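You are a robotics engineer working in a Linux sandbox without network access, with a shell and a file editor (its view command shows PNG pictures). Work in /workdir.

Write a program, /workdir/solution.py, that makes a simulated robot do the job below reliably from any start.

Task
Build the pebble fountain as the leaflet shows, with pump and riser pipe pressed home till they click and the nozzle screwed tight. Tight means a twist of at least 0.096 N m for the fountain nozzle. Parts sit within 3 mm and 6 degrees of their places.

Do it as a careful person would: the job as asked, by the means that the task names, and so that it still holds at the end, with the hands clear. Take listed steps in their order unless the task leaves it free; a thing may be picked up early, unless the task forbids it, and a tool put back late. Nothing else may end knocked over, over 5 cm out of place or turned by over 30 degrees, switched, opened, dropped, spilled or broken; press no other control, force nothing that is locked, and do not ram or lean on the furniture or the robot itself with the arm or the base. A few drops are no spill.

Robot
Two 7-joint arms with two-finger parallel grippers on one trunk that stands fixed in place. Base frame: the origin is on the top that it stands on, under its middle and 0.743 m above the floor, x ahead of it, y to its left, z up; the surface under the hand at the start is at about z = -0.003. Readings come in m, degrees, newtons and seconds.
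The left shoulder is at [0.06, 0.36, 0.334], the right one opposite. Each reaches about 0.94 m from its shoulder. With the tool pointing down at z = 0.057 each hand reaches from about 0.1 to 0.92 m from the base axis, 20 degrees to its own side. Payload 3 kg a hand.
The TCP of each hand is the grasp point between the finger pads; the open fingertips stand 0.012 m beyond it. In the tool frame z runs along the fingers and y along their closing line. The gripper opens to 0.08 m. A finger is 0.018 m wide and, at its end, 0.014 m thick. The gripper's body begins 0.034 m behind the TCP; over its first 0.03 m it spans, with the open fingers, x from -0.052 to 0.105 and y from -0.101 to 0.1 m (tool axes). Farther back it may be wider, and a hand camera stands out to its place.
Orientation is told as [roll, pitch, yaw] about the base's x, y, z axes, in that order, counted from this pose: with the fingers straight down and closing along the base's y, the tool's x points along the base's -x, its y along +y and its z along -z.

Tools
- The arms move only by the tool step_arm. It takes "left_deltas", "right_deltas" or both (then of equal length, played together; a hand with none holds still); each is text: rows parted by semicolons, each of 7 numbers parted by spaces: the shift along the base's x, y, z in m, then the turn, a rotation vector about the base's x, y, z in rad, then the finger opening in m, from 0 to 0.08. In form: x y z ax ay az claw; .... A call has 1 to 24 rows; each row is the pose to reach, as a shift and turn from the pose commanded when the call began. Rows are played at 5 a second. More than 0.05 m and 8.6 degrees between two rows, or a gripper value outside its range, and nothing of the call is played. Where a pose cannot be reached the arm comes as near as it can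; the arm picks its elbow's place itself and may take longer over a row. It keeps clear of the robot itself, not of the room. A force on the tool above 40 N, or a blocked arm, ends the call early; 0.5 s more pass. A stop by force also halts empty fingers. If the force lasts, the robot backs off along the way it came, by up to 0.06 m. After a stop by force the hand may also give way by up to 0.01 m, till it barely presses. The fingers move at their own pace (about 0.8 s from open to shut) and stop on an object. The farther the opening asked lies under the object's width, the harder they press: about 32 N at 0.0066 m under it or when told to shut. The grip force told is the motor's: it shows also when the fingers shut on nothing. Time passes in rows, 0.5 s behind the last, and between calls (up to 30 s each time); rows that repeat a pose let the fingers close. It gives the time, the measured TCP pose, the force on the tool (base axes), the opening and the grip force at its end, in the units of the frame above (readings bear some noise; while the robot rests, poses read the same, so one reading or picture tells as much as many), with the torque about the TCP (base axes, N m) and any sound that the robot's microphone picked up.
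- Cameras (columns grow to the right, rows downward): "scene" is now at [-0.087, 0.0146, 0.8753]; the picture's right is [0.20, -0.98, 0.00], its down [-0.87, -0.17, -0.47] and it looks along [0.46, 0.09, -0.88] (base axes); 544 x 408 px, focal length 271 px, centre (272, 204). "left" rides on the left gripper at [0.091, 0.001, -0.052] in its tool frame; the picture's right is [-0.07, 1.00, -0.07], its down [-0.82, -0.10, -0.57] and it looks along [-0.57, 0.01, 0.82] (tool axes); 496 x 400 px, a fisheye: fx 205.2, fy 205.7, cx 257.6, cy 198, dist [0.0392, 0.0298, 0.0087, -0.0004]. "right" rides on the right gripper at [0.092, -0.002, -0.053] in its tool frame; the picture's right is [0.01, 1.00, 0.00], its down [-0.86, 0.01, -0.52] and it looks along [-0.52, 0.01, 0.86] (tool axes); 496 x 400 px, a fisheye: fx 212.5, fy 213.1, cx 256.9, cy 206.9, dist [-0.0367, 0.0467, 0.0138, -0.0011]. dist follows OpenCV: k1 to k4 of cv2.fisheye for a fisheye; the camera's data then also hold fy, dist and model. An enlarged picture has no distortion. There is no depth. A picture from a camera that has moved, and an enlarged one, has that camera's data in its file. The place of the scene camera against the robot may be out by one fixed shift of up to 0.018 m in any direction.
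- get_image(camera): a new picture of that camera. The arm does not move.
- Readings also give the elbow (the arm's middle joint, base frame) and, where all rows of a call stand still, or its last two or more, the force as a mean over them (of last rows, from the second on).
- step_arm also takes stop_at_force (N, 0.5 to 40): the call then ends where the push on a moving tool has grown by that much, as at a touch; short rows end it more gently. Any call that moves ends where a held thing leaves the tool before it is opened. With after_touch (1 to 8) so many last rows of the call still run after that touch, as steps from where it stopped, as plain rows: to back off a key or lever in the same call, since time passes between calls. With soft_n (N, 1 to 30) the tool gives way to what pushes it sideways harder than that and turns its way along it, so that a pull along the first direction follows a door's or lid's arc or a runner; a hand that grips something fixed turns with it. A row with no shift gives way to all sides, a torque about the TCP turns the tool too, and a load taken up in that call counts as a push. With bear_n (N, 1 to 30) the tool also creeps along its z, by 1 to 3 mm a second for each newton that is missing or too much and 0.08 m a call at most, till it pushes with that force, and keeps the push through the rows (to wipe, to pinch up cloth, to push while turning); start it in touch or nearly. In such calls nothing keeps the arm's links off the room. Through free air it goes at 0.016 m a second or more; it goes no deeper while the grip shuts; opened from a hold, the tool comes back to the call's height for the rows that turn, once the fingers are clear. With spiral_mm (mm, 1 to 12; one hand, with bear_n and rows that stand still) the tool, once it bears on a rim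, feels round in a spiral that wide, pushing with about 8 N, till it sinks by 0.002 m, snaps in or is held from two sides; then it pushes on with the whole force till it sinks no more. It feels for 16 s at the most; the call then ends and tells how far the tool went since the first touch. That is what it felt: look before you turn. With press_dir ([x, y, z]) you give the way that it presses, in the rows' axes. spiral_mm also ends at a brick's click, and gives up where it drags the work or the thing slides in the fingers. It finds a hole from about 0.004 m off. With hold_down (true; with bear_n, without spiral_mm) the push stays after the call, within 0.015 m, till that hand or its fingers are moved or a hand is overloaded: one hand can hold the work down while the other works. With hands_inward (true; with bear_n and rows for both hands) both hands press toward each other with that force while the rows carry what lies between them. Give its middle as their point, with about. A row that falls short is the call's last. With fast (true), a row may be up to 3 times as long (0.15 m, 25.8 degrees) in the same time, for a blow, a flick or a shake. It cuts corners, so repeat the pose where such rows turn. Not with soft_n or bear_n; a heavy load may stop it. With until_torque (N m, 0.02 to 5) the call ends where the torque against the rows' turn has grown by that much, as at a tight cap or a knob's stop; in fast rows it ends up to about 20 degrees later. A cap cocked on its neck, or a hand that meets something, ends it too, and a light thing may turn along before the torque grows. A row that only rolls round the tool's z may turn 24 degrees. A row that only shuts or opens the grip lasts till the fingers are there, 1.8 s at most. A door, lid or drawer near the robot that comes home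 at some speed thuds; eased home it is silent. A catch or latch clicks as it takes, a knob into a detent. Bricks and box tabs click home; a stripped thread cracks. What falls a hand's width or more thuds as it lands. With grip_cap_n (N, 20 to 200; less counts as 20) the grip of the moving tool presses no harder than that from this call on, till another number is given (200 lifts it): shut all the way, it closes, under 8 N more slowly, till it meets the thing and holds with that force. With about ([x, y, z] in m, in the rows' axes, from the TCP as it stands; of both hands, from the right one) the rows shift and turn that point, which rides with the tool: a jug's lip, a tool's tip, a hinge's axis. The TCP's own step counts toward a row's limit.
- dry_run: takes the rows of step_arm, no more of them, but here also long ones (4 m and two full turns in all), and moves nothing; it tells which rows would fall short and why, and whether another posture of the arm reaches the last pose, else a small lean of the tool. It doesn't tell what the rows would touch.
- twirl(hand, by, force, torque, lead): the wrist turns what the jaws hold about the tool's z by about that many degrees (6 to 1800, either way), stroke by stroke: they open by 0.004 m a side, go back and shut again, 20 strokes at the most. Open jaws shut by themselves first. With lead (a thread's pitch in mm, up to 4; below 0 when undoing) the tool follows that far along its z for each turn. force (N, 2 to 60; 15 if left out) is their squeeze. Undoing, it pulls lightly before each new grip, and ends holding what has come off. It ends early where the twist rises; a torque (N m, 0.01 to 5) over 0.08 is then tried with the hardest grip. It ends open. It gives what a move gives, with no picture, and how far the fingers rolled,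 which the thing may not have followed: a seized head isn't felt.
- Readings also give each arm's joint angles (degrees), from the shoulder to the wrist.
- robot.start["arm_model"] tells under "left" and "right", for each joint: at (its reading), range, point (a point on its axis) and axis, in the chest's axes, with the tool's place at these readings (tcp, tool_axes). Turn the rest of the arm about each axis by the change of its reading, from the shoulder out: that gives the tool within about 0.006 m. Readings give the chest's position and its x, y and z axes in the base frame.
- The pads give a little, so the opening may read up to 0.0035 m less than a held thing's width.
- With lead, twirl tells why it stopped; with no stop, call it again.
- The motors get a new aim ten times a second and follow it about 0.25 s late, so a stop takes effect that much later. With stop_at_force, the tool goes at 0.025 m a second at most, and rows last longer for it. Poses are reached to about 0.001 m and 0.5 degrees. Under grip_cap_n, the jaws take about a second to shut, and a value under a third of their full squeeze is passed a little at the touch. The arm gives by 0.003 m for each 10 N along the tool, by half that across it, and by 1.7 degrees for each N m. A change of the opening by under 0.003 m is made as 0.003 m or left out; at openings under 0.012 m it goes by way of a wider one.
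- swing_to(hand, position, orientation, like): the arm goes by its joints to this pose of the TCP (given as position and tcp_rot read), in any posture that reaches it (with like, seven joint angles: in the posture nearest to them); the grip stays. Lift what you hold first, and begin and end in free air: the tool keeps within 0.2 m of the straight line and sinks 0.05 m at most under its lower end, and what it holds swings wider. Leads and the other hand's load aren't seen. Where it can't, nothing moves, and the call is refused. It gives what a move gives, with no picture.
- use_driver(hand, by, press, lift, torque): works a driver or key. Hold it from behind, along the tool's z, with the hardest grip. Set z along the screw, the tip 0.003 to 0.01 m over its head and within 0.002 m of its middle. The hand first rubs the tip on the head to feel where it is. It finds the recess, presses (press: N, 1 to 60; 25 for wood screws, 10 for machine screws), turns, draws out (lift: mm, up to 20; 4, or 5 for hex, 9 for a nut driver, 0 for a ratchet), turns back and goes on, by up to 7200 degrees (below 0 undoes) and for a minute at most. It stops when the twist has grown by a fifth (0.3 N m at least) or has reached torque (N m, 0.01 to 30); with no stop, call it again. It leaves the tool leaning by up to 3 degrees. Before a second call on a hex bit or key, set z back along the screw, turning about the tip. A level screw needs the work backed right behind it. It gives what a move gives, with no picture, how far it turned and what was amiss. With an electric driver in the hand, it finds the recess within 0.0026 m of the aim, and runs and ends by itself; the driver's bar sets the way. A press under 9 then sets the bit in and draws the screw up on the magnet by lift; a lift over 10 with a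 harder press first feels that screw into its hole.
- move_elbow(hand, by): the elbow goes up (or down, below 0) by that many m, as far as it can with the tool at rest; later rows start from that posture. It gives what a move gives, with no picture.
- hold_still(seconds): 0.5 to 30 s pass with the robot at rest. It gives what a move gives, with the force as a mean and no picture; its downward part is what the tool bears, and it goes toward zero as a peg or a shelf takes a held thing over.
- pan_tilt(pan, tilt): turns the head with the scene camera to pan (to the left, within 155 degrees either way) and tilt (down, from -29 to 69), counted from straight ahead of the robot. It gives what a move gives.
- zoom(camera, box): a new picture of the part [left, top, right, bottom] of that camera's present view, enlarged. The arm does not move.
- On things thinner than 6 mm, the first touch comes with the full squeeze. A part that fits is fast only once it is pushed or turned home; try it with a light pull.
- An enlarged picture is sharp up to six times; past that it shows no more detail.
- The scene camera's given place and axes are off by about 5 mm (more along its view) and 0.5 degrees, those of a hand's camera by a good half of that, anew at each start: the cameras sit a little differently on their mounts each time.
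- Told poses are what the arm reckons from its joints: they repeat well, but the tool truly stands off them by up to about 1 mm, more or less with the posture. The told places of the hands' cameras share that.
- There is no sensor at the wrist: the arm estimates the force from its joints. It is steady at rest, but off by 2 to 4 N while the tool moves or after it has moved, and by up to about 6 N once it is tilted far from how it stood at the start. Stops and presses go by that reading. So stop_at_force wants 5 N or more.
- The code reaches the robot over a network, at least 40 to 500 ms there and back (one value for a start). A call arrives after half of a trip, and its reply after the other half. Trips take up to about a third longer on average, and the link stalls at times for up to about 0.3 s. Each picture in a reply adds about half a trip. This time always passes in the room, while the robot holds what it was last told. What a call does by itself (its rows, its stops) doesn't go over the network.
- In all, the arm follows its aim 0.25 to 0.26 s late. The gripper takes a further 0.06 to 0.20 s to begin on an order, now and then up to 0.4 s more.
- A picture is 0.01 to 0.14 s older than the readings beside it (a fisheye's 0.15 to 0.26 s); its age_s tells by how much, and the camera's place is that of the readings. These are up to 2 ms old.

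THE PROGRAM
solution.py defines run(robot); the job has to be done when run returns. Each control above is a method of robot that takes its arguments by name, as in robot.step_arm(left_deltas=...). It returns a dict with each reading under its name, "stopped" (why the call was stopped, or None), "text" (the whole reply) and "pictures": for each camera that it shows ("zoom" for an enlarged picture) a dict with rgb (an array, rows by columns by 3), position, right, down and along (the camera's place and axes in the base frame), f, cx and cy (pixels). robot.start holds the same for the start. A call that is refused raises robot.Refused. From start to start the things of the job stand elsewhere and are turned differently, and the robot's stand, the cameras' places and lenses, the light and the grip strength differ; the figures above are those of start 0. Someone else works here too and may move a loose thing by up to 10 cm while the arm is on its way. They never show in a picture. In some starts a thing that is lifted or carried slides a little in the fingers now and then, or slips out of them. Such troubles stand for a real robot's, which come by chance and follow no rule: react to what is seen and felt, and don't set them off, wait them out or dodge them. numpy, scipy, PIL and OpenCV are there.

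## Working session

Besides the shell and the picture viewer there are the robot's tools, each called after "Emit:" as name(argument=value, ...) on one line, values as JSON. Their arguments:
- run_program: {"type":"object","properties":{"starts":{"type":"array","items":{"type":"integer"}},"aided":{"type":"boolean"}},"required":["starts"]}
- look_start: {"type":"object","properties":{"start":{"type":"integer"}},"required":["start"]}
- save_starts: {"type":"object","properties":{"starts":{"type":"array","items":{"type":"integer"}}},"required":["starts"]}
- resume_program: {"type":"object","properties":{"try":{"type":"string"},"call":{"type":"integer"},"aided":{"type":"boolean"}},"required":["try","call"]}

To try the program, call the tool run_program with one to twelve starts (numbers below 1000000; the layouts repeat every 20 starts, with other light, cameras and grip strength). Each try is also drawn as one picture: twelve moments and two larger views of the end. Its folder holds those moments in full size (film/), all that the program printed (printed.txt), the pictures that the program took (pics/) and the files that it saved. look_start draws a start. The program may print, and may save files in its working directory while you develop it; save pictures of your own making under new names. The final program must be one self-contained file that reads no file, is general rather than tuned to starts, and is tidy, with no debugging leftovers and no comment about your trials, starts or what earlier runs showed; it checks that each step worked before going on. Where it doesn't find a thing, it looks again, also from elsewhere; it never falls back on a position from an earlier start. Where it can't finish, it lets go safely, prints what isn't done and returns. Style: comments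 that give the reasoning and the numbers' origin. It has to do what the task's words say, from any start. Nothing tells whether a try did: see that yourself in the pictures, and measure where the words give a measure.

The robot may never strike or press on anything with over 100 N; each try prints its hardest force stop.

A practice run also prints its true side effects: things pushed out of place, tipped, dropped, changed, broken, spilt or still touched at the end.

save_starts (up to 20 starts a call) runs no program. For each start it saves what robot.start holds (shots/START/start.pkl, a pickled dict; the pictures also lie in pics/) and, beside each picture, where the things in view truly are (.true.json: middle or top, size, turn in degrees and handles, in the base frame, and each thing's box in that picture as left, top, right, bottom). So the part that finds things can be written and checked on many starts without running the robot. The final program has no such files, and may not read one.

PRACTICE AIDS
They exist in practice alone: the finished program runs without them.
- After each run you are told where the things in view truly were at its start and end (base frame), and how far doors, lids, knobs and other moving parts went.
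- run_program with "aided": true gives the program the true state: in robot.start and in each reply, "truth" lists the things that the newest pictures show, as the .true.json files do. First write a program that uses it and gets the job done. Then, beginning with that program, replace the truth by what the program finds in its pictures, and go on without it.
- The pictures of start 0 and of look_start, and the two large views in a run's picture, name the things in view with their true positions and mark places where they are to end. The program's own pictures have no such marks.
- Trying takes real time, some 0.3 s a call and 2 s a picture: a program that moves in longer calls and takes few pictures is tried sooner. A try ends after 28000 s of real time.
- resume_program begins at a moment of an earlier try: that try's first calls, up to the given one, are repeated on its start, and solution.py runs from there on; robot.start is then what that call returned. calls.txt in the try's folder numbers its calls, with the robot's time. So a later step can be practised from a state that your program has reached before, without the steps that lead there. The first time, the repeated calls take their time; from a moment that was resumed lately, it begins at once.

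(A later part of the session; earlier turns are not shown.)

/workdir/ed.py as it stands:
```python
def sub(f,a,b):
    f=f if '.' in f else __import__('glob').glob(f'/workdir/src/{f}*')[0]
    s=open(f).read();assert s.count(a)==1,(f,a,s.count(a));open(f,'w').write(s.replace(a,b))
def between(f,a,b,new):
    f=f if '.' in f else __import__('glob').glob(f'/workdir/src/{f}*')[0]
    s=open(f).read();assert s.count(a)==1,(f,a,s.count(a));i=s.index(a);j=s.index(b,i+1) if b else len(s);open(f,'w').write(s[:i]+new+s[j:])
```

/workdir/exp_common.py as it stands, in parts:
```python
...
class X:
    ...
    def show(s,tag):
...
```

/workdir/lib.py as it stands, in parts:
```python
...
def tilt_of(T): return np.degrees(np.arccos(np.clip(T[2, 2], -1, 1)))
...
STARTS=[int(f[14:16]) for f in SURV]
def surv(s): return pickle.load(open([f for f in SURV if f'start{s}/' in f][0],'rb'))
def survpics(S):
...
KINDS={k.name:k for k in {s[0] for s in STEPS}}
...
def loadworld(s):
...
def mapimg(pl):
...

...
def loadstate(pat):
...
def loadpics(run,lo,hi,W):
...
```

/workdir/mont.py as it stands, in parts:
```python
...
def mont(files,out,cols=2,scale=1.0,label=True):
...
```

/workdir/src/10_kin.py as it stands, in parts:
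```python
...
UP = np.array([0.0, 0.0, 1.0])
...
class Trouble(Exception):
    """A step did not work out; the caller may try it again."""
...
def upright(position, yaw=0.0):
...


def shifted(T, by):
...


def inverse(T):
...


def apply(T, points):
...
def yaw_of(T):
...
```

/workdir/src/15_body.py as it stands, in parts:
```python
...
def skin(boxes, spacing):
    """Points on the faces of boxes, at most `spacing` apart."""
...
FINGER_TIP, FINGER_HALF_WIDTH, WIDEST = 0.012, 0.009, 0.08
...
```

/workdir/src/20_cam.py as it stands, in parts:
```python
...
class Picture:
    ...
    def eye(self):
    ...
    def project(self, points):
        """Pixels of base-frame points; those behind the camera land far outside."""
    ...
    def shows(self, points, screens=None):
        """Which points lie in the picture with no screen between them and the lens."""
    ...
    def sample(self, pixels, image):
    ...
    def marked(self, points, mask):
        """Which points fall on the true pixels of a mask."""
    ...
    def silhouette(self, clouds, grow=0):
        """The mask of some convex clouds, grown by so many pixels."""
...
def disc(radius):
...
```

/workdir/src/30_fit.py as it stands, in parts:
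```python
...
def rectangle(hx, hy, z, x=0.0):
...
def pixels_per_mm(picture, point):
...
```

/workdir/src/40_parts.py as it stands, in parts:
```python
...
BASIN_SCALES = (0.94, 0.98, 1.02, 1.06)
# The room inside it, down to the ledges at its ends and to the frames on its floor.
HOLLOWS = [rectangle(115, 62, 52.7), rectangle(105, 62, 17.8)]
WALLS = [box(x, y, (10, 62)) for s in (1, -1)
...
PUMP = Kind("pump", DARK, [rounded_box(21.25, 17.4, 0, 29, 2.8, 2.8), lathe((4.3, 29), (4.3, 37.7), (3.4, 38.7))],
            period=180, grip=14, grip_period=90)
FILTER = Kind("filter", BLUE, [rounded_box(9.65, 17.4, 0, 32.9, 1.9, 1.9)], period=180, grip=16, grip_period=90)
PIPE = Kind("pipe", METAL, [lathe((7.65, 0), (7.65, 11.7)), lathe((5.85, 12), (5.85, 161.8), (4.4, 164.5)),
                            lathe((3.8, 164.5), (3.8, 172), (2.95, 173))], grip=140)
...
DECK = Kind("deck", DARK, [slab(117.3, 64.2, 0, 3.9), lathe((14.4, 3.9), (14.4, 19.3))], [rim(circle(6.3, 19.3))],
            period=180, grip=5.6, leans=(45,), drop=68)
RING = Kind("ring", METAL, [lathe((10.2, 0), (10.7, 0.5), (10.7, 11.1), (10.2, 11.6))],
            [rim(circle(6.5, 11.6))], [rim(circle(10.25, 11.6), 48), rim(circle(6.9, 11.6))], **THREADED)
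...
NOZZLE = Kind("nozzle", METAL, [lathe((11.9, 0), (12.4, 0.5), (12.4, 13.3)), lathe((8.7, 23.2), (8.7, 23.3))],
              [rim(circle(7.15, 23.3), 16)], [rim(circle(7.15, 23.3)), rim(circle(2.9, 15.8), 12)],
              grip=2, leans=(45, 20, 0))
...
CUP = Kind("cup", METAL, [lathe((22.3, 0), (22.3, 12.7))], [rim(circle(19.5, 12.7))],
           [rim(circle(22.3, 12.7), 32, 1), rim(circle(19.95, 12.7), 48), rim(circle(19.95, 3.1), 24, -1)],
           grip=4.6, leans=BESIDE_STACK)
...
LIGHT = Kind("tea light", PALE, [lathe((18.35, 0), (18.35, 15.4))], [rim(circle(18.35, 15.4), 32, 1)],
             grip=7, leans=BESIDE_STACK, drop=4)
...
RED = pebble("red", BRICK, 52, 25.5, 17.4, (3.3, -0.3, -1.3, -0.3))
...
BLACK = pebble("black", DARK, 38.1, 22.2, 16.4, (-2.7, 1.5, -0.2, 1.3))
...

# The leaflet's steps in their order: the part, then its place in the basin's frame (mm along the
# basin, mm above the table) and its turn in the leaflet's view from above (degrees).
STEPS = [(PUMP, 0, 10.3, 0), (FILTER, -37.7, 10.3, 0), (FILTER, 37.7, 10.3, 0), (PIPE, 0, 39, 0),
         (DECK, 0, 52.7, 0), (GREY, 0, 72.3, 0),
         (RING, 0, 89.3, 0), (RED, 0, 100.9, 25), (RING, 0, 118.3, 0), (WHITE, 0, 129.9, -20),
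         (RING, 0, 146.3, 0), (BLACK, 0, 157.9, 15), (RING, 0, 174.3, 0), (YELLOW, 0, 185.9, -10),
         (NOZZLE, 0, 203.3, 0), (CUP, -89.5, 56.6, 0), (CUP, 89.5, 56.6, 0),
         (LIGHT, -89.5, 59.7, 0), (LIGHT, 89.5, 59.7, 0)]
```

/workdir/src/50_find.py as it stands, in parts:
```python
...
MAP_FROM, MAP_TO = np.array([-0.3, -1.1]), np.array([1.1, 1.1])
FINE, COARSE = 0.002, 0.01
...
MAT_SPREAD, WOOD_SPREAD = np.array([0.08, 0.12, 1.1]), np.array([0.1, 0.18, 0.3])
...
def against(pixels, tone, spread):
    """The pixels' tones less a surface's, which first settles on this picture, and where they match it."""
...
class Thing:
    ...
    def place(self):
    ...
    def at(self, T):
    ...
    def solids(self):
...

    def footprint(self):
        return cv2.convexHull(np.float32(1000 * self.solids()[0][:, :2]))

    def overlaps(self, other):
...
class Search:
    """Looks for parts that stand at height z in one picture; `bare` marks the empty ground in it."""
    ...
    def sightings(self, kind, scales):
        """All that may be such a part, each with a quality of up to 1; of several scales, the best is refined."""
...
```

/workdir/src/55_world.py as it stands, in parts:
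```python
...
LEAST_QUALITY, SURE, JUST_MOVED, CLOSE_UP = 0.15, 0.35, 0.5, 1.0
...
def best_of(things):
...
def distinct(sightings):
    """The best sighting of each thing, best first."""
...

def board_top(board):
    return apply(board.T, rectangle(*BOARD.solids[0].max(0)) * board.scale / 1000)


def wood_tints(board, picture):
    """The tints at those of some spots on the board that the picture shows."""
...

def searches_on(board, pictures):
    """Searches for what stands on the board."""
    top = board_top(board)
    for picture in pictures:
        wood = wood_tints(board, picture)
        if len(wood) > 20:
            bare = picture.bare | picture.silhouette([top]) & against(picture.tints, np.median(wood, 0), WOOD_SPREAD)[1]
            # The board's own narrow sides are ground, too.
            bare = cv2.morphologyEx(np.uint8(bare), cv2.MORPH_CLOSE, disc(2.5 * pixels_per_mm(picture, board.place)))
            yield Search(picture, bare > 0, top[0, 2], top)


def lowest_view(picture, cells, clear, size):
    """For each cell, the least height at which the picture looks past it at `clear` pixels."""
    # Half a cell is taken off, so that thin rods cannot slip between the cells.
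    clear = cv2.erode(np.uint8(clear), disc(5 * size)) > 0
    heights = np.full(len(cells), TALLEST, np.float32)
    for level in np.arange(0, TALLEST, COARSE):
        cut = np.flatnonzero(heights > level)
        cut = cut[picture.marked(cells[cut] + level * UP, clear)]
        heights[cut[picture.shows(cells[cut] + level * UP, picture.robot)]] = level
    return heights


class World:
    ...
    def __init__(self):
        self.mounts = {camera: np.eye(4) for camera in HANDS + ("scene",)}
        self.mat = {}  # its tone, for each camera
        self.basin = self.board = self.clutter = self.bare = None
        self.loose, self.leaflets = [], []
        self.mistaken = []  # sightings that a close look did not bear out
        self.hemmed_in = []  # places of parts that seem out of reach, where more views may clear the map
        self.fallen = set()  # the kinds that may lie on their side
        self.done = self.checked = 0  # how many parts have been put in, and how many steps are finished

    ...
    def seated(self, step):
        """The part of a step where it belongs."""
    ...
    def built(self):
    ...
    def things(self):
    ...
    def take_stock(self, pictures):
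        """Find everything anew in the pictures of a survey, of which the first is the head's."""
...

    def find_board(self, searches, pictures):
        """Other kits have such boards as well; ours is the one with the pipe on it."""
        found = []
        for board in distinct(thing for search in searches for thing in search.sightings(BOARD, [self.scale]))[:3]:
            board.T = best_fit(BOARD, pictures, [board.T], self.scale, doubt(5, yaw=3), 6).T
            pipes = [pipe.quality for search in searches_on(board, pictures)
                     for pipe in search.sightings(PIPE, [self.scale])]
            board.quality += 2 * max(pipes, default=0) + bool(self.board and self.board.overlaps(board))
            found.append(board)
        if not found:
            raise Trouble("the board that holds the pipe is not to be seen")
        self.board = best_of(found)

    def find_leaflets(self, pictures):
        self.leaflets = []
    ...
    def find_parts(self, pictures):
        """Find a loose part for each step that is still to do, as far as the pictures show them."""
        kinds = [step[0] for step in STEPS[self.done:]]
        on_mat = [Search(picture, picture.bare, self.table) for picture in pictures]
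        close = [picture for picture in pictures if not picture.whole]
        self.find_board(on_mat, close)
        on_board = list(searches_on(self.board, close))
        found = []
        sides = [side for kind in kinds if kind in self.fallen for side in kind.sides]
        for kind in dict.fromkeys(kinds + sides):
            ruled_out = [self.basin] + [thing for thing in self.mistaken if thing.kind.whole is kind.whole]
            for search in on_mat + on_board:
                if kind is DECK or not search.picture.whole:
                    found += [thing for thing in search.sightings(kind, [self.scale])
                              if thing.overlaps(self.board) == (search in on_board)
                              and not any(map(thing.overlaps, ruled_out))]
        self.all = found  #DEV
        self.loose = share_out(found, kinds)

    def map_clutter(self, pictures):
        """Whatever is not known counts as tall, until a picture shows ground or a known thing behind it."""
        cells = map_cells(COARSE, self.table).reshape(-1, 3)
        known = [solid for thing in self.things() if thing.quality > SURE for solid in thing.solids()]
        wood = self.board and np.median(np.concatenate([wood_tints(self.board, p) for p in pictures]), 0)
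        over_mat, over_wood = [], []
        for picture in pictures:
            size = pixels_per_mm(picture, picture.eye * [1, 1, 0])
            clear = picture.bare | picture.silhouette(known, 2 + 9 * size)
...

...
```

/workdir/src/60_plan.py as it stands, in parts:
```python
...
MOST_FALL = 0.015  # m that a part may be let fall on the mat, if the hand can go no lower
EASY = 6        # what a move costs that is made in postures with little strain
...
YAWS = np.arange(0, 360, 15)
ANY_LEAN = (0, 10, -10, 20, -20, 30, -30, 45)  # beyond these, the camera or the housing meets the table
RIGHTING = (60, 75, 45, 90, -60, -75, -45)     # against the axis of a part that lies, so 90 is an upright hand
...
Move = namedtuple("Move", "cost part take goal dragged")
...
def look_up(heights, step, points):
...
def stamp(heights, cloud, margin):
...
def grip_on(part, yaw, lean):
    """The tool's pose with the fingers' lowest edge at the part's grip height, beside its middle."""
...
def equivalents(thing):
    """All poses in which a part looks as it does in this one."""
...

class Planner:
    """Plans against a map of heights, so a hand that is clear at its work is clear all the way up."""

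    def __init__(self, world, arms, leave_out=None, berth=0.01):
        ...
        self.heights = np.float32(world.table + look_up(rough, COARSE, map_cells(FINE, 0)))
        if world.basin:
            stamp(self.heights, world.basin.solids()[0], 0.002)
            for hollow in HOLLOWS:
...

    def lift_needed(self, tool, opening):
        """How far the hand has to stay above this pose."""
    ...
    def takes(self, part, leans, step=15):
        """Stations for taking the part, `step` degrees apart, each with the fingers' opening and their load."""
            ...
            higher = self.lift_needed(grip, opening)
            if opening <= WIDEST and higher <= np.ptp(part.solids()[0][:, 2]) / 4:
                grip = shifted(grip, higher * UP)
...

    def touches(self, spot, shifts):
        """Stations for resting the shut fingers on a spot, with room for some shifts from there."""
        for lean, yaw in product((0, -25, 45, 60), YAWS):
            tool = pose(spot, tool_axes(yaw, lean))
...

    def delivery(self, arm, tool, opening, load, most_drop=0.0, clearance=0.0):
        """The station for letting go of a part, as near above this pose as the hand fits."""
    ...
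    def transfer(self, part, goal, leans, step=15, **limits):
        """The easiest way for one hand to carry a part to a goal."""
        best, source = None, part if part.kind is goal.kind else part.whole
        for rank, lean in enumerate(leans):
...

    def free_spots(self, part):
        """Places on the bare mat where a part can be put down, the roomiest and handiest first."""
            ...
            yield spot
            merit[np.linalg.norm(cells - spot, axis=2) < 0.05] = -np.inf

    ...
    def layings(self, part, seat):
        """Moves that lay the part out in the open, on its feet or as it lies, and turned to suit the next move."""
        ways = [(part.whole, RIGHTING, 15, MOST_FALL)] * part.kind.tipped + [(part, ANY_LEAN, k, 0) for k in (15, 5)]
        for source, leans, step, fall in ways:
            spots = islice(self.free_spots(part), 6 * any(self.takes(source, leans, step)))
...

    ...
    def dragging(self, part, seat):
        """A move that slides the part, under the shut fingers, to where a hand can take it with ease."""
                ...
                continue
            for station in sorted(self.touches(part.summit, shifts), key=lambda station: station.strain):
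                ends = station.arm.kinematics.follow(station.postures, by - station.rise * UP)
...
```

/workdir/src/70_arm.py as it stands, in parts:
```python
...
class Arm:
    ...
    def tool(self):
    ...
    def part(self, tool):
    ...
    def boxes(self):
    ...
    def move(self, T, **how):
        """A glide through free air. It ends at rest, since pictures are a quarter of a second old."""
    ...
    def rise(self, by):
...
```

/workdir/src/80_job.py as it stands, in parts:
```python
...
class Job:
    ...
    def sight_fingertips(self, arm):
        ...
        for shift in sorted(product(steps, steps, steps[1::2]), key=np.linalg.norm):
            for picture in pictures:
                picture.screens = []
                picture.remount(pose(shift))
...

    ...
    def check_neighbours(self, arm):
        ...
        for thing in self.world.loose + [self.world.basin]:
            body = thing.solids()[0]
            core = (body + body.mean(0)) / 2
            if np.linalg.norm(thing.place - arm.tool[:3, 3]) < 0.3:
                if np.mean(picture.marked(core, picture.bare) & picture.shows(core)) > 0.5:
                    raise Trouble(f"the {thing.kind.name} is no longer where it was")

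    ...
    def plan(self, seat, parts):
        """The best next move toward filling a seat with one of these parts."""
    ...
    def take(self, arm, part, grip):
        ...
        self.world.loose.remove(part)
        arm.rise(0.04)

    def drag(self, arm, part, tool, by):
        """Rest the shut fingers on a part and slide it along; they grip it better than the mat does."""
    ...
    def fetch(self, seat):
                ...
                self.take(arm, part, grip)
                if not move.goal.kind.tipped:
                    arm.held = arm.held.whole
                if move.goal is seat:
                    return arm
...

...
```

View /workdir/tmp/a.png

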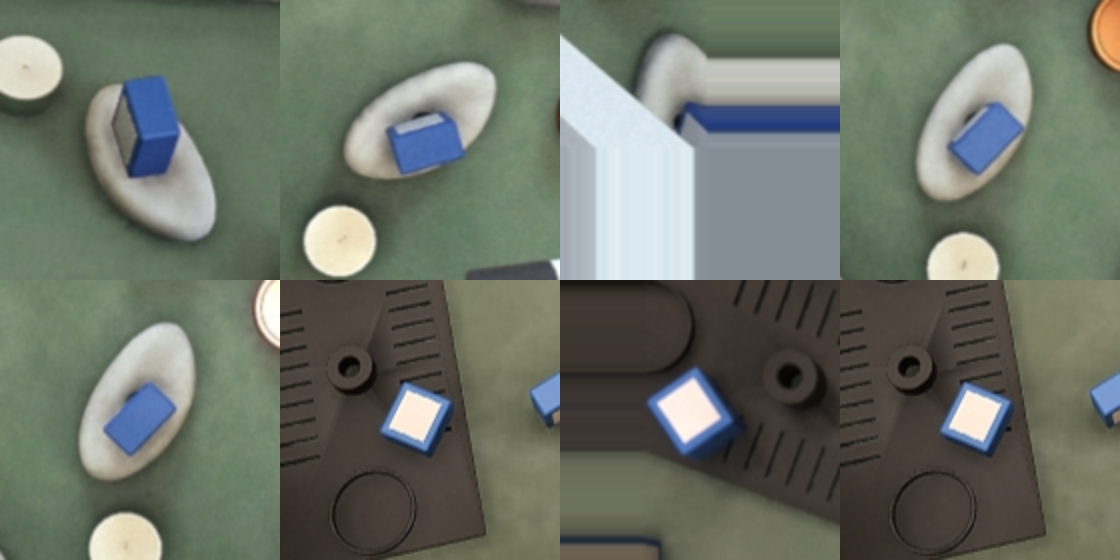

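```bash
cd /workdir && cp -r src src.bak3 && cat > tmp/e.py <<'E'
from ed import *
# ---- world
between('55','def board_top(board):','def lowest_view','''def level_of(thing, height=None):
    """The corners of a flat thing's top, or of the level at some height (mm) in it."""
    x, y, top = thing.kind.solids[0].max(0)
    return apply(thing.T, rectangle(x, y, height or top) * thing.scale / 1000)


def spots_on(level):
    return np.linspace(np.linspace(level[0], level[1], 20), np.linspace(level[3], level[2], 20), 10).reshape(-1, 3)


def tints_at(spots, pictures):
    """The tints at those of some spots that the pictures show."""
    return np.concatenate([p.sample(p.project(spots)[None], p.tints)[0][p.shows(spots)] for p in pictures])


def search_on(picture, surface, level, within=None):
    # The narrow sides between the surface and the mat are ground, too.
    size = pixels_per_mm(picture, level.mean(0))
    bare = cv2.morphologyEx(np.uint8(picture.bare | surface), cv2.MORPH_CLOSE, disc(2.5 * size))
    return Search(picture, bare > 0, level[0, 2], within)


def searches_on(level, pictures):
    """Searches for what stands on a plain, level surface."""
    for picture in pictures:
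        tints = tints_at(spots_on(level), [picture])
        if len(tints) > 20:
            plain = against(picture.tints, np.median(tints, 0), WOOD_SPREAD)[1]
            yield search_on(picture, plain & picture.silhouette([level]), level, level)


''')
sub('55','searches_on(board, pictures)\n','searches_on(level_of(board), pictures)\n')
sub('55','list(searches_on(self.board, close))','list(searches_on(level_of(self.board), close))')
sub('55','''        self.board = best_of(found)
''','''        self.board = best_of(found)
        self.wood = np.median(tints_at(spots_on(level_of(self.board)), pictures), 0)
''')
sub('55','''        wood = self.board and np.median(np.concatenate([wood_tints(self.board, p) for p in pictures]), 0)
''','''        wood = self.board and np.median(tints_at(spots_on(level_of(self.board)), pictures), 0)
''')
sub('55','''        self.wood = np.median(tints_at(spots_on(level_of(self.board)), pictures), 0)
''','')
between('55','        for picture in pictures:\n            picture.screens += [B for thing in [self.basin]','    def find_board','''        close = [copy(picture) for picture in pictures if not picture.whole]
        for picture in pictures:
            picture.screens = picture.screens + [B for thing in [self.basin] + self.built() for B in thing.boxes()]
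        self.find_leaflets(pictures)
        self.find_parts(pictures)
        self.first_pictures = self.first_pictures or close
        for kind in self.fallen:
            sure = [thing for thing in self.loose if thing.kind.whole is kind and thing.quality > SURE]
            if len(sure) < sum(step[0] is kind for step in STEPS[self.done:]):
                self.loose += distinct(self.strays(kind, close))[:1]
        self.map_clutter(wholes)

''')
sub('55','''    def map_clutter(self, pictures):''','''    def strays(self, kind, pictures):
        """Sightings of a part that has fallen onto the deck, into the basin or onto another kit's wood."""
        top, decks = level_of(self.board), [thing for thing in self.things() if thing.kind is DECK]
        wood = np.median(tints_at(spots_on(top), pictures), 0)
        grounds = [(None, (search_on(p, against(p.tints, wood, WOOD_SPREAD)[1], top) for p in pictures))]
        grounds += [(deck, searches_on(level_of(deck), pictures)) for deck in decks]
        if not any(map(self.basin.overlaps, decks)):
            grounds.append((self.basin, searches_on(level_of(self.basin, BASIN_FLOOR), pictures)))
        known = [thing for thing in self.built() + self.loose if thing.quality > SURE and thing.kind is not DECK]
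        for ground, searches in grounds:
            for search, sort in product(searches, [kind] + kind.sides):
                for thing in search.sightings(sort, [self.scale]):
                    beside = [other for other in known if thing.place[2] < other.top and other.place[2] < thing.top]
                    if thing.overlaps(ground or thing) and not any(map(thing.overlaps, beside)):
                        # What has been there from the first belongs to someone else.
                        then, now = (tints_at(thing.core(), p) for p in (self.first_pictures, pictures))
                        if len(then) and len(now) and np.linalg.norm((now.mean(0) - then.mean(0)) / WOOD_SPREAD) > 1:
                            yield thing

    def map_clutter(self, pictures):''')
sub('55','''        self.basin = self.board = self.clutter = self.bare = None
''','''        self.basin = self.board = self.clutter = self.bare = self.first_pictures = None
''')
sub('50','''    def footprint(self):''','''    def core(self):
        """Points well inside its main body."""
        body = self.solids()[0]
        return 0.7 * body + 0.3 * body.mean(0)

    def footprint(self):''')
sub('40','''# The room inside it, down to the ledges at its ends and to the frames on its floor.
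HOLLOWS = [rectangle(115, 62, 52.7), rectangle(105, 62, 17.8)]''','''BASIN_FLOOR = 9.9
# The room inside it: down to the ledges at its ends, to its floor, and to the frames on that.
HOLLOWS = [rectangle(115, 62, 52.7), rectangle(105, 62, BASIN_FLOOR), rectangle(54, 24, 17.8)]''')
# ---- job
between('80','            body = thing.solids()[0]\n            core','                    raise Trouble(f"the {thing.kind.name} is no longer','''            if thing.quality > SURE and np.linalg.norm(thing.place - arm.tool[:3, 3]) < 0.3:
                if np.mean(picture.marked(thing.core(), picture.bare) & picture.shows(thing.core())) > 0.6:
''')
sub('80','''                if not move.goal.kind.tipped:
                    arm.held = arm.held.whole
''','''                if part.kind is not move.goal.kind:  # it is to stand with that end up which is toward the wrist
                    ends = (arm.held.at(T).whole for T in equivalents(arm.held))
                    arm.held = min(ends, key=lambda held: held.T[2, 2] - 0.2 * held.T[0, 2])
''')
sub('80','''        arm.rise(0.04)
        part.T, part.quality = shifted''','''        arm.rise(0.04)
        arm.failures.append(tool)  # should the part have stayed behind, the next try goes another way
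        part.T, part.quality = shifted''')
# ---- plan
sub('60','ANY_LEAN = (0, 10, -10, 20, -20, 30, -30, 45)  # beyond these','ANY_LEAN = (0, 10, -10, 20, -20, 30, -30, 45, 52, 60)  # beyond these')
between('60','        best, source = None, part if','    def free_spots','''        best, sources = None, [part] if part.kind is goal.kind else ends_of(part)
        for rank, lean in enumerate(leans):
            if best and best.cost < EASY + rank:  # easy enough: the later leans are second choices
                break
            for source in sources:
                for (take, opening, load), T in product(self.takes(source, [lean], step), equivalents(goal)):
                    leave = self.delivery(take.arm, T @ inverse(source.T) @ take.tool, opening, load, **limits)
                    if leave and (not best or take.strain + leave.strain + rank < best.cost):
                        best = Move(take.strain + leave.strain + rank, part, take, goal, False)
        return best

''')
sub('60','''class Planner:''','''def ends_of(thing):
    """A part that lies as the upright sort, with each end that may count as its top."""
    return [thing.at(T).whole for T in equivalents(thing)]


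class Planner:''')
sub('80','''                    ends = (arm.held.at(T).whole for T in equivalents(arm.held))
                    arm.held = min(ends, key''','''                    arm.held = min(ends_of(arm.held), key''')
sub('60','''        ways = [(part.whole, RIGHTING, 15, MOST_FALL)] * part.kind.tipped + [(part, ANY_LEAN, k, 0) for k in (15, 5)]
        for source, leans, step, fall in ways:''','''        ways = [(end, RIGHTING, 15, MOST_FALL) for end in ends_of(part) if part.kind.tipped]
        for source, leans, step, fall in ways + [(part, ANY_LEAN, 15, 0), (part, ANY_LEAN, 5, 0)]:''')
sub('60','''            if opening <= WIDEST and higher <= np.ptp(part.solids()[0][:, 2]) / 4:''','''            # A box that lies may be taken by its upper half; all else low down, or under its widest girth.
            if opening <= WIDEST and higher <= np.ptp(part.solids()[0][:, 2]) / (2 if kind in BOXES_DOWN else 4):''')
sub('40','''
# The leaflet's steps''','''BOXES_DOWN = PUMP.sides + FILTER.sides

# The leaflet's steps''')
sub('60','''        if world.basin:
            stamp(self.heights, world.basin.solids()[0], 0.002)''','''        if leave_out and leave_out.kind.whole in world.fallen:
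            # Low clutter round a fallen part is the part itself, or the wood on which it lies.
            around = np.full_like(self.heights, -1)
            stamp(around, np.concatenate(leave_out.solids()) + 0.03 * UP, 0.035)
            low = self.heights < around
            self.heights[low] = np.minimum(self.heights[low], leave_out.place[2])
        if world.basin:
            stamp(self.heights, world.basin.solids()[0], 0.002)''')
sub('60','''    def touches(self, spot, shifts):''','''    def touches(self, spot, shifts, leans=(0, -25, 45, 60)):''')
sub('60','''product((0, -25, 45, 60), YAWS)''','''product(leans, YAWS)''')
sub('60','''            for station in sorted(self.touches(part.summit, shifts), key=lambda station: station.strain):''','''            stations = self.touches(part.summit, shifts, (0, -25, 25, 45))  # leaning further, the pads lose their grip
            for station in sorted(stations, key=lambda station: station.strain):''')
sub('60','''axis=2) < 0.05] = -np.inf''','''axis=2) < 0.1] = -np.inf''')
E
./py tmp/e.py; cat src/20_cam.py | sed -n '1,101p'
```

```text
# ---------------------------------------------------------------- pictures

DARK_LEVEL = 12.0  # grey levels added before the logarithm, to keep down the grain in the dark
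# Hue counts double against lightness: an edge in hue is never a shadow's.
OPPONENT = np.array([[1 / 3, 1 / 3, 1 / 3], [1.5, -1.5, 0], [0.5, 0.5, -1]], np.float32)


class Picture:
    """A picture with its camera.

    `mount` corrects the camera's told pose, in the frame of the `carrier` (a hand, or the camera itself).
    The boxes in `screens`, at first those of the `robot`, hide what is behind them.
    """

    def __init__(self, data, carrier=None, mount=np.eye(4), robot=(), whole=True):
        self.rgb = np.ascontiguousarray(data["rgb"], np.uint8)
        self.size = np.array(self.rgb.shape[1::-1])
        told = pose(data["position"], np.array([data["right"], data["down"], data["along"]]).T)
        self.carrier = told if carrier is None else carrier
        self.bracket = inverse(self.carrier) @ told
        self.remount(mount)
        self.focal = np.array([data["f"], data.get("fy", data["f"])])
        self.centre = np.array([data["cx"], data["cy"]]) - 0.5  # told from the picture's corner
        self.dist = data.get("dist")
        self.robot, self.screens, self.whole = robot, list(robot), whole
        self.tints = self.bare = None

    def remount(self, mount):
        self.mount, self.T = mount, self.carrier @ mount @ self.bracket

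    @property
    def eye(self):
        return self.T[:3, 3]

    def project(self, points):
        """Pixels of base-frame points; those behind the camera land far outside."""
        c = (np.asarray(points, float) - self.eye) @ self.T[:3, :3]
        if self.dist is None:
            return self.centre + self.focal * c[..., :2] / np.maximum(c[..., 2:], 1e-4)
        r = np.hypot(c[..., 0], c[..., 1]) + 1e-12
        a = np.minimum(np.arctan2(r, c[..., 2]), 1.6)
        a = a * np.polyval(np.r_[self.dist[::-1], 1], a * a)
        return self.centre + self.focal * c[..., :2] * (a / r)[..., None]

    def holds(self, pixels, margin=4):
        inside = np.all((pixels >= margin) & (pixels <= self.size - 1 - margin), -1)
        if self.dist is not None:  # a fisheye's picture ends at a circle nearly as wide as its frame
            inside &= np.linalg.norm(pixels - self.centre, axis=-1) < 0.47 * self.size[0]
        return inside

    def shows(self, points, screens=None):
        """Which points lie in the picture with no screen between them and the lens."""
        seen = self.holds(self.project(points))
        if len(points) and self.screens:
            boxes, middle = np.array(screens or self.screens), points.mean(0)
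            aside = np.cross(boxes[:, :3, 3] - self.eye, unit(middle - self.eye))
            room = np.linalg.norm(aside, axis=1) - np.linalg.norm(boxes[:, :3, :3], axis=(1, 2))
            housing = 0.02 / np.linalg.norm(points - self.eye, axis=1)
            for into in np.linalg.inv(boxes[room < np.linalg.norm(points - middle, axis=1).max()]):
                rays = into[:3, :3] @ (points - self.eye).T + 1e-12
                closest, half = -apply(into, self.eye)[:, None] / rays, 1 / abs(rays)
                enter, leave = (closest - half).max(0), (closest + half).min(0)
                seen &= (enter < housing) | (enter > np.minimum(leave, 1))
        return seen

    def frame(self, points):
        """The box for an enlarged picture of some points."""
        pixels = self.project(points)
        low = np.clip(pixels.min(0), 0, self.size - 40)
        return np.r_[low, np.clip(pixels.max(0), low + 40, self.size)].astype(int).tolist()

    def sample(self, pixels, image):
        return cv2.remap(image, np.clip(pixels, -9, 9999).astype(np.float32), None, cv2.INTER_LINEAR,
                         borderMode=cv2.BORDER_REPLICATE)

    def marked(self, points, mask):
        """Which points fall on the true pixels of a mask."""
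        pixels = self.project(points)
        u = np.clip(np.rint(pixels), 0, self.size - 1).astype(int)
        return mask[u[..., 1], u[..., 0]] & self.holds(pixels, 0)

    def silhouette(self, clouds, grow=0):
        """The mask of some convex clouds, grown by so many pixels."""
        mask = np.zeros(self.rgb.shape[:2], np.uint8)
        for cloud in clouds:
            if self.dist is not None and len(cloud) < 10:  # a fisheye bends long straight edges
                cloud = np.linspace(cloud[:, None], cloud[None], 7).reshape(-1, 3)
            pixels = self.project(cloud)
            if self.holds(pixels, 0).any():
                cv2.fillConvexPoly(mask, cv2.convexHull(np.rint(pixels.clip(-9999, 9999)).astype(np.int32)), 1)
        return cv2.dilate(mask, disc(grow)) > 0

    def smooth(self, blur=1.0):
        return cv2.GaussianBlur(self.rgb.astype(np.float32), (0, 0), blur)


def disc(radius):
    steps = np.arange(-int(radius + 0.5), int(radius + 0.5) + 1)
    return np.uint8(np.hypot(*np.meshgrid(steps, steps)) <= radius + 0.5)
```

```bash
cd /workdir && cat > tmp/e.py <<'E'
from ed import *
between('55','def search_on(picture','def lowest_view','''def searches_on(level, pictures):
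    """Searches for what stands on a plain, level surface."""
    for picture in pictures:
        tints = tints_at(spots_on(level), [picture])
        if len(tints) > 20:
            plain = picture.silhouette([level]) & against(picture.tints, np.median(tints, 0), WOOD_SPREAD)[1]
            # Its own narrow sides are ground, too.
            sides = disc(2.5 * pixels_per_mm(picture, level.mean(0)))
            bare = cv2.morphologyEx(np.uint8(picture.bare | plain), cv2.MORPH_CLOSE, sides)
            yield Search(picture, bare > 0, level[0, 2], level)


''')
between('55','        top, decks = level_of(self.board)','    def map_clutter','''        top, decks = level_of(self.board), [thing for thing in self.things() if thing.kind is DECK]
        wood = np.median(tints_at(spots_on(top), pictures), 0)
        grounds = {deck: searches_on(level_of(deck), pictures) for deck in decks}
        grounds[None] = (Search(p, against(p.tints, wood, WOOD_SPREAD)[1], top[0, 2]) for p in pictures)
        if not any(map(self.basin.overlaps, decks)):
            grounds[self.basin] = searches_on(level_of(self.basin, BASIN_FLOOR), pictures)
        known = [thing for thing in self.built() + self.loose if thing.quality > SURE and thing.kind is not DECK]

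        def is_new(thing):
            """What has been there from the first belongs to someone else."""
            beside = [other for other in known + self.mistaken if other.place[2] < thing.top and thing.place[2] < other.top]
            then, now = (tints_at(thing.core(), some) for some in (self.first_pictures, pictures))
            changed = len(then) and len(now) and np.linalg.norm((now.mean(0) - then.mean(0)) / WOOD_SPREAD) > 1
            return changed and not any(map(thing.overlaps, beside))

        return [thing for ground, searches in grounds.items() for search in searches for sort in [kind] + kind.sides
                for thing in search.sightings(sort, [self.scale]) if thing.overlaps(ground or thing) and is_new(thing)]

''')
E
./py tmp/e.py; cat >> lib.py <<'E'
def restock(run,dump,k=-1):
    "replay survey number k of a run, in the state of a dump"
    W,A=loadstate(run+'/'+dump);D=pickle.load(open(glob.glob(f'runs/{run}/{dump}.pkl')[0],'rb'));W.fallen={KINDS[n] for n in D['fallen']}
    fs=sorted((int(os.path.basename(f).split('_')[0]),f) for f in glob.glob(f'runs/{run}/pics/*.png'))
    ns=[n for n,f in fs if 'scene' in f][2:]
    def pics(n):
        P=loadpics(run,n,n+30,W);i=9
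        while i+1<len(P) and P[i].whole and not P[i+1].whole and P[i].eye[2]>.42 and P[i].dist is not None: i+=2
        return P[:i]
    W.first_pictures=[p for p in pics(ns[0]) if not p.whole];P=pics(ns[k]);W.mistaken=[];t=time.time();W.take_stock(P);print('stock %.0fs'%(time.time()-t),len(P),'pics')
    return W,A,P
E
cat > tmp/y.py <<'E'
from lib import *
W,A,P=restock('045*83','t238',-1)
print([(t.kind.tipped,t.place*1000,round(t.quality,2)) for t in W.loose if t.kind.whole in(FILTER,)],W.table)
for k in (RING,PIPE,NOZZLE,CUP,LIGHT,BLACK,PUMP):
    t=time.time();print(k.name,[(t.place.round(2),round(t.quality,2)) for t in distinct(W.strays(k,[p for p in P if not p.whole]))],time.time()-t)
E
./py tmp/y.py
```

```text
stock 31s 17 pics
[(True, array([157.18,  71.5 ,  -3.67]), np.float64(0.6)), (False, array([78.15, 10.24, -3.67]), np.float64(0.3)), (True, array([142.68, 159.96,   0.23]), np.float64(0.49))] -0.003670275749941084
ring [(array([0.24, 0.45, 0.01]), np.float64(0.21)), (array([ 0.25, -0.81,  0.01]), np.float64(0.2))] 2.33996319770813
pipe [] 3.6538848876953125
nozzle [(array([0.24, 0.44, 0.01]), np.float64(0.29))] 2.504906177520752
cup [] 0.7096083164215088
tea light [(array([0.24, 0.44, 0.01]), np.float64(0.25))] 1.0731563568115234
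black pebble [] 0.7503776550292969
pump [] 1.7079555988311768
```

```bash
cd /workdir && cat >> lib.py <<'E'
def chain(W,A,seat,parts):
    "plan all moves of a step; returns text, part"
    J=Job.__new__(Job);J.world,J.arms,J.calibrated=W,A,True;out=''
    for _ in range(6):
        try: m=J.plan(seat,parts)
        except Trouble:
            try: m=J.plan(seat,parts)
            except Trouble: return out+'XX',parts[0]
        out+=('' if m.goal is seat else 'D' if m.dragged else 'L' if m.goal.kind.tipped else 'S')+m.take.arm.hand[0]+'%.0f'%(180-tilt_of(m.take.tool))+':%.0f'%m.cost;p=m.part;parts=[p]
        if m.goal is seat: return out,p
        p.kind,p.T=m.goal.kind,m.goal.T;out+='>'
    return out+'XXloop',p
E
cat > t8.py <<'E'
exec(open('lib.py').read())
from multiprocessing import Pool
cv2.setNumThreads(1)
def one(s):
    W,A=loadworld(s);t=time.time();out=[]
    for i,st in enumerate(STEPS):
        W.done=i;c=[p for p in W.loose if p.kind is st[0]]
        if not c: out.append('NO'+st[0].name);continue
        txt,p=chain(W,A,W.seated(st),c);W.loose.remove(p)
        if '>' in txt or 'X' in txt or int(txt.split(':')[-1])>11: out.append(st[0].name[:4]+'='+txt)
    print(s,'%.0fs'%(time.time()-t),' '.join(out),flush=True)
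with Pool(2) as p: p.map(one,[int(a) for a in sys.argv[1:]] or STARTS,1)
E
cat > t11.py <<'E'
# Monte Carlo: parts dropped anywhere
exec(open('lib.py').read())
from multiprocessing import Pool
cv2.setNumThreads(1)
def one(s):
    rng=np.random.default_rng(s+int(sys.argv[1]));ims=[];n=0
    for i,side in((0,0),(0,1),(1,0),(1,1),(2,2),(3,1),(5,0),(6,0),(8,1),(11,0),(14,1),(15,0)):
        W,A=loadworld(s);k=STEPS[i][0]
        for st in STEPS[:i+1]: W.loose.remove(next(p for p in W.loose if p.kind is st[0]))
        W.done=i;W.fallen={k};pl=Planner(W,A);sort=([k]+k.sides)[side]
        while 1:
            p=Thing(sort,upright([rng.uniform(.08,.72),rng.uniform(-.55,.55),W.table],rng.uniform(0,360)),W.scale);S=skin(p.boxes(),.004)
            if look_up(pl.heights,FINE,S).max()<W.table+.002 and min(np.hypot(S[:,0]-x,S[:,1]-y).min()-r for x,y,r in((.06,.36,.1),(.06,-.36,.1),(0,0,.06)))>0: break
        W.loose.append(p);im=mapimg(Planner(W,A)).copy();at=p.place.copy();t=time.time();txt,_=chain(W,A,W.seated(STEPS[i]),[p]);n+=1
        if 'X' in txt:
            print(s,k.name,side,at[:2],txt,'%.0fs'%(time.time()-t),flush=True);u=np.array([1100-1-100,700-1-50])-((at[:2]-MAP_FROM)/FINE)[::-1]
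            im=cv2.getRectSubPix(im,(200,200),tuple(u));cv2.putText(im,'%d %s%d'%(s,k.name,side),(5,15),0,.5,(255,255,255));ims.append(im)
    return ims
with Pool(2) as p: ims=sum(p.map(one,[int(a) for a in sys.argv[2:]] or STARTS,1),[])
print(len(ims),'of',12*len(STARTS))
if ims: mont(ims,'tmp/a.png',7,.9)
E
time ./py t8.py
```

```text
40 15s 
41 24s red =Sl20:15>l45:5 blac=Dl25:20>l45:10 yell=Dl25:17>l45:6
43 18s grey=Sr0:13>r45:7
42 47s filt=Sr10:13>l0:4 filt=Sr52:19>l0:4 cup=l45:13
45 24s filt=Sr0:11>r0:5 filt=Sl20:17>r0:5
46 14s 
44 72s filt=Sl0:11>r0:5 filt=Dr25:19>Sl45:20>r0:5 blac=Dl25:19>l45:9 ring=Dl45:22>Sl30:18>l45:4 yell=Dl25:19>l20:8 cup=r30:15
47 28s pump=Sl10:16>l0:4 grey=Sl10:16>l45:9 red =Sl0:14>l45:10 blac=Dl45:17>l45:7
48 18s filt=Sr20:14>r0:4 red =XX
49 16s filt=Sl0:10>l0:5 red =Sl0:11>r45:5 whit=Dr25:17>l45:6
52 24s filt=Sl0:11>l0:6 filt=Sr20:18>r0:6 grey=Sl10:15>l45:6 whit=Dr0:17>r20:7
54 35s pump=Dr25:17>Sr20:16>l0:5 grey=Dl25:18>Sl10:14>l45:6 nozz=Sl20:14>l45:4
53 50s filt=Sr0:11>r0:5 filt=Sl10:14>l0:4 red =Dl25:17>r45:8 whit=Dr45:17>r45:5 ring=r45:14
55 19s pump=Sr10:16>l0:4 filt=l0:12
57 11s 
56 35s grey=Sl10:14>l45:7 red =Dr45:18>r45:13
59 27s filt=Sr20:13>l0:4 grey=Sl0:14>l45:10 yell=Dl25:17>r45:7
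58 45s red =Dl25:18>l45:7 ring=r45:12
real	4m24.806s
user	8m32.930s
sys	0m3.667s
```

```bash
cd /workdir && cat > tmp/y.py <<'E'
from lib import *
W,A=loadworld(48)
for st in STEPS[:7]: W.loose.remove(next(p for p in W.loose if p.kind is st[0]))
W.done=7;p=[t for t in W.loose if t.kind is RED][0];print(p.place,yaw_of(p.T),p.quality,W.basin.place)
cv2.imwrite('tmp/b.png',np.hstack([mapimg(Planner(W,A))[50:458,200:800],survpics(surv(48))[0].rgb[:,:,::-1]]))
E
./py tmp/y.py; time ./py t11.py 0 40 41 42 43 44 45 46 47
```

```text
[ 0.53  0.07 -0.01] 36.620402787193576 0.4774030494703378 [ 0.41  0.12 -0.01]
40 filter 1 [ 0.49 -0.5 ] XX 3s
41 filter 2 [ 0.57 -0.38] XX 1s
40 pipe 1 [ 0.28 -0.43] Dr45:35>Dr45:35>Dr45:35>Dr45:35>Dr45:35>Dr25:35>XXloop 14s
44 pump 1 [0.47 0.5 ] XX 2s
45 filter 2 [ 0.18 -0.43] XX 50s
44 nozzle 1 [ 0.11 -0.51] XX 72s
6 of 216
real	3m15.930s
user	6m3.630s
sys	0m2.441s
```

View /workdir/tmp/b.png

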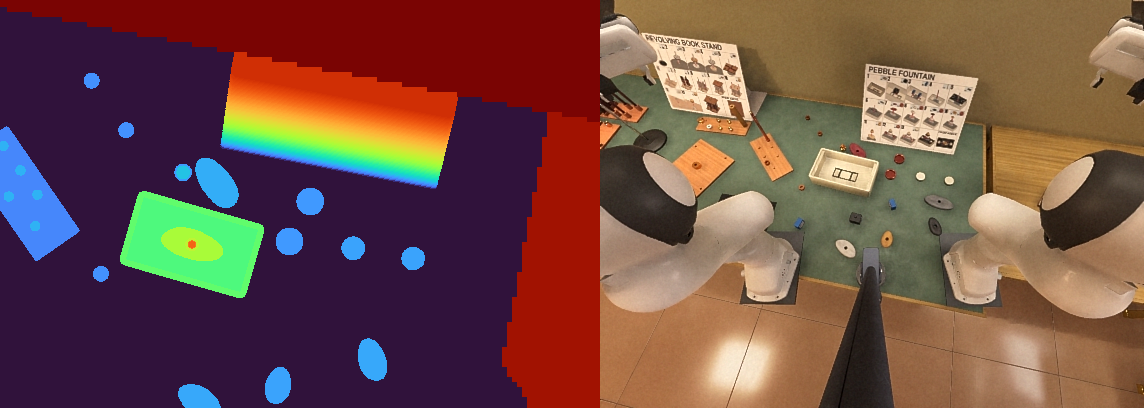

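View /workdir/tmp/a.png

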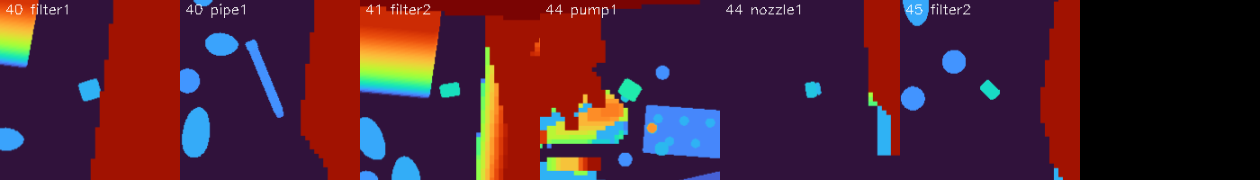

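```bash
cd /workdir && cat > tmp/y.py <<'E'
from lib import *
for done,rem in((7,0),(0,0),(3,0),(7,1),(0,1)):
    W,A=loadworld(48)
    for st in STEPS[:done]: W.loose.remove(next(p for p in W.loose if p.kind is st[0]))
    if rem: W.loose=[t for t in W.loose if t.kind is not NOZZLE]
    W.done=done;p=[t for t in W.loose if t.kind is RED][0];pl=Planner(W,A,p)
    print(done,rem,'takes',[(round(180-tilt_of(t.tool)),round(t.strain)) for t,*_ in pl.takes(p,ANY_LEAN)],'touch',[len(list(pl.touches(p.summit+a*p.T[:3,0],[0*UP]))) for a in(-.03,-.015,0,.015,.03)],
      [round(1000*min(pl.lift_needed(shifted(grip_on(p,y,l),a*p.T[:3,0]),.06) for y in(0,180) for l in ANY_LEAN)) for a in(-.02,0,.02)],bool(pl.dragging(p,None)))
E
./py tmp/y.py
```

```text
7 0 takes [] touch [3, 3, 6, 8, 8] [43, 23, 20] False
0 0 takes [] touch [6, 6, 16, 16, 16] [43, 20, 20] False
3 0 takes [] touch [6, 6, 14, 16, 16] [43, 20, 20] False
7 1 takes [] touch [3, 3, 6, 8, 8] [43, 23, 20] True
0 1 takes [] touch [6, 6, 16, 16, 16] [43, 20, 20] True
```

```bash
cd /workdir && grep -E "02_0.._examine|drag<fetch r" runs/045*82/log.txt | grep -v feel_down | tail -12 | cut -c1-130; cat e6.py | head -40; cat runs/044*/printed.txt | cut -c1-150 | head -30
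```

```text
  fit 02_054_examine0 filter sup 1.00/0.94 mv [-0.3 -0.6  0.   0.6] at [ 183.2 -438.4   -7.7] 149.9 sc 1.016
722 1333 jaws<drag<fetch r [ 184.  -439.3  130.2] F [-1.0, 1.5, 1.1] w 0.0  
727 1342 drag<fetch r [ 183.4 -438.1   40.5] F [-1.0, 0.3, 11.4] w 0.0  
728 1344 drag<fetch r [ 213.2 -438.3   36.3] F [-1.9, 2.6, 0.2] w 0.0  
  fit 02_055_examine0 filter sup 1.00/0.95 mv [-0.4 -0.2 -0.1 -0.9] at [ 183.  -438.3   -7.8] 149.9 sc 1.016
767 1421 jaws<drag<fetch r [ 183.3 -438.   129.6] F [-1.7, 2.2, -0.8] w 0.0  
772 1430 drag<fetch r [ 183.7 -438.7   40.2] F [-1.9, 1.8, 6.7] w 0.0  
773 1432 drag<fetch r [ 213.6 -438.1   36.5] F [-2.3, 1.4, -0.7] w 0.0  
  fit 02_056_examine0 filter sup 1.00/0.93 mv [-0.1  0.1  0.2 -1.1] at [ 183.1 -438.1   -7.6] 149.9 sc 1.016
812 1512 jaws<drag<fetch r [ 183.9 -437.9  129.4] F [-1.1, 1.3, 0.8] w 0.0  
817 1521 drag<fetch r [ 183.1 -438.4   40.3] F [-2.0, 1.5, 6.0] w 0.0  
818 1524 drag<fetch r [ 213.4 -437.7   36.2] F [-1.4, 2.0, 0.2] w 0.0  

def run(robot):
    job=Job(robot)
    for _ in range(3):
        try: job.survey();break
        except Trouble as t: print(t)
    W=job.world;rng=np.random.default_rng(int(1e4*abs(W.basin.place[1])));out=[]
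    for kind in (RED,YELLOW,GREY,RING,FILTER,PUMP,CUP,LIGHT,DECK,NOZZLE):
      try:
        part=[p for p in W.loose if p.kind is kind][0];pl=job.planner(part);found=[]
        for by in circle(.04,0,8):
            if max(look_up(pl.heights,FINE,skin(part.boxes(),.004)+s*by).max() for s in(.5,1))>W.table+.001: continue
            for lean in [[0,0,20,-20,45][rng.integers(5)]]:
              for yaw in YAWS[::3]:
                T=pose([*part.place[:2],part.top],tool_axes(yaw,lean));T=shifted(T,(part.top-tips_height(T))*UP)
                if max(pl.lift_needed(shifted(T,s*by-.004*UP),0) for s in(0,.5,1))>0: continue
                found+=[(s.strain,s,by,lean) for s in (pl.station(a,T) for a in job.arms) if s and pl.station(s.arm,shifted(T,by))]
            if found: break
        if not found: continue
        _,st,by,lean=min(found,key=first);arm=st.arm;arm.opening=WIDEST
        arm.visit(job.planner(),st);arm.move(shifted(st.tool,HOVER*UP));p0=part.place.copy();job.examine(arm,part);arm.jaws(0)
        T=shifted(st.tool,part.place-p0);T0=part.T
        h=job.feel_down(arm,T,.006,-.004);at=shifted(arm.tool,-.002*UP)
        ok=arm.follow([shifted(at,s*by) for s in np.linspace(0,1,11)]);F=arm.reading('contact_force')
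        arm.rise(HOVER);arm.jaws(WIDEST);part.T=shifted(T0,by)
        try: job.examine(arm,part);r='%s yaw %.0f'%((1000*(part.place-T0[:3,3]-by))[:2].round(),wrap(yaw_of(part.T)-yaw_of(T0)))
        except Trouble: r='lost';part.T=T0
        print(kind.name,'lean',lean,(1000*by[:2]).round(),'h %.1f'%(1000*h),ok,F,r)
      except Trouble as t: print(kind.name,t)
red pebble lean 20 [ 0. 40.] h 1.0 True [-0.7, -0.2, 4.0] [ 1. -1.] yaw -1
yellow pebble lean 20 [40.  0.] h 0.9 True [-0.9, -2.0, 5.5] [-1.  1.] yaw -0
grey pebble lean 45 [40.  0.] h 1.0 True [-1.5, -0.3, 5.0] [0. 0.] yaw 0
filter lean 20 [40.  0.] h 1.0 True [-0.8, 1.7, 6.2] [1. 0.] yaw -0
pump lean -20 [40.  0.] h 0.6 True [0.8, -0.5, -0.4] lost
cup lean 45 [40.  0.] h -3.6 True [-1.4, 4.0, 0.7] [-8. -1.] yaw 0
tea light lean 0 [28. 28.] h 1.7 True [-2.0, -2.9, 4.7] [-2. -2.] yaw 0
nozzle lean 45 [28. 28.] h 0.6 True [0.3, -1.4, 5.3] [-2. -3.] yaw -0
red pebble lean 0 [40.  0.] h 0.6 True [-1.9, 0.3, 7.0] [-0.  1.] yaw -0
yellow pebble lean 0 [40.  0.] h -4.0 True [-1.4, -0.1, -0.5] lost
grey pebble lean 45 [40.  0.] h 0.5 True [-6.3, -2.2, 7.3] [-1. -0.] yaw -0
filter lean 0 [28. 28.] h 0.7 True [-0.7, -1.1, 3.5] [-1.  1.] yaw -0
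cup lean 0 [28. 28.] h -4.0 True [-0.7, -1.0, -1.4] [-3. -3.] yaw -0
tea light lean 20 [40.  0.] h 0.9 True [-3.2, -0.4, 5.0] [-2. -1.] yaw -0
deck lean 0 [40.  0.] h 0.7 True [-3.2, 0.5, 7.3] [-1.  0.] yaw 1
red pebble lean -20 [40.  0.] h -3.4 True [-0.4, -0.5, -1.1] lost
yellow pebble lean 20 [40.  0.] h 0.6 True [-3.4, 0.5, 4.1] [-1.  1.] yaw 0
grey pebble lean 0 [40.  0.] h 1.5 True [-4.0, 1.7, 4.9] [-2.  0.] yaw -2
filter lean 0 [40.  0.] h 0.9 True [-2.5, -0.1, 5.3] [-0.  0.] yaw -0
pump lean 0 [28. 28.] h 0.9 True [-3.6, -2.0, 25.0] [-2. -0.] yaw -0
cup lean 45 [40.  0.] h -3.6 True [-1.3, -0.6, -1.6] [-4. -3.] yaw -0
tea light lean 0 [40.  0.] h 1.5 True [-1.5, -0.7, 4.7] [-2.  0.] yaw 0
deck lean 0 [40.  0.] h 1.5 True [-2.8, 0.9, 5.3] [-1.  0.] yaw -2
nozzle lean 45 [ 0. 40.] h 1.2 True [1.9, 2.7, 5.5] [-0. -7.] yaw 0
```

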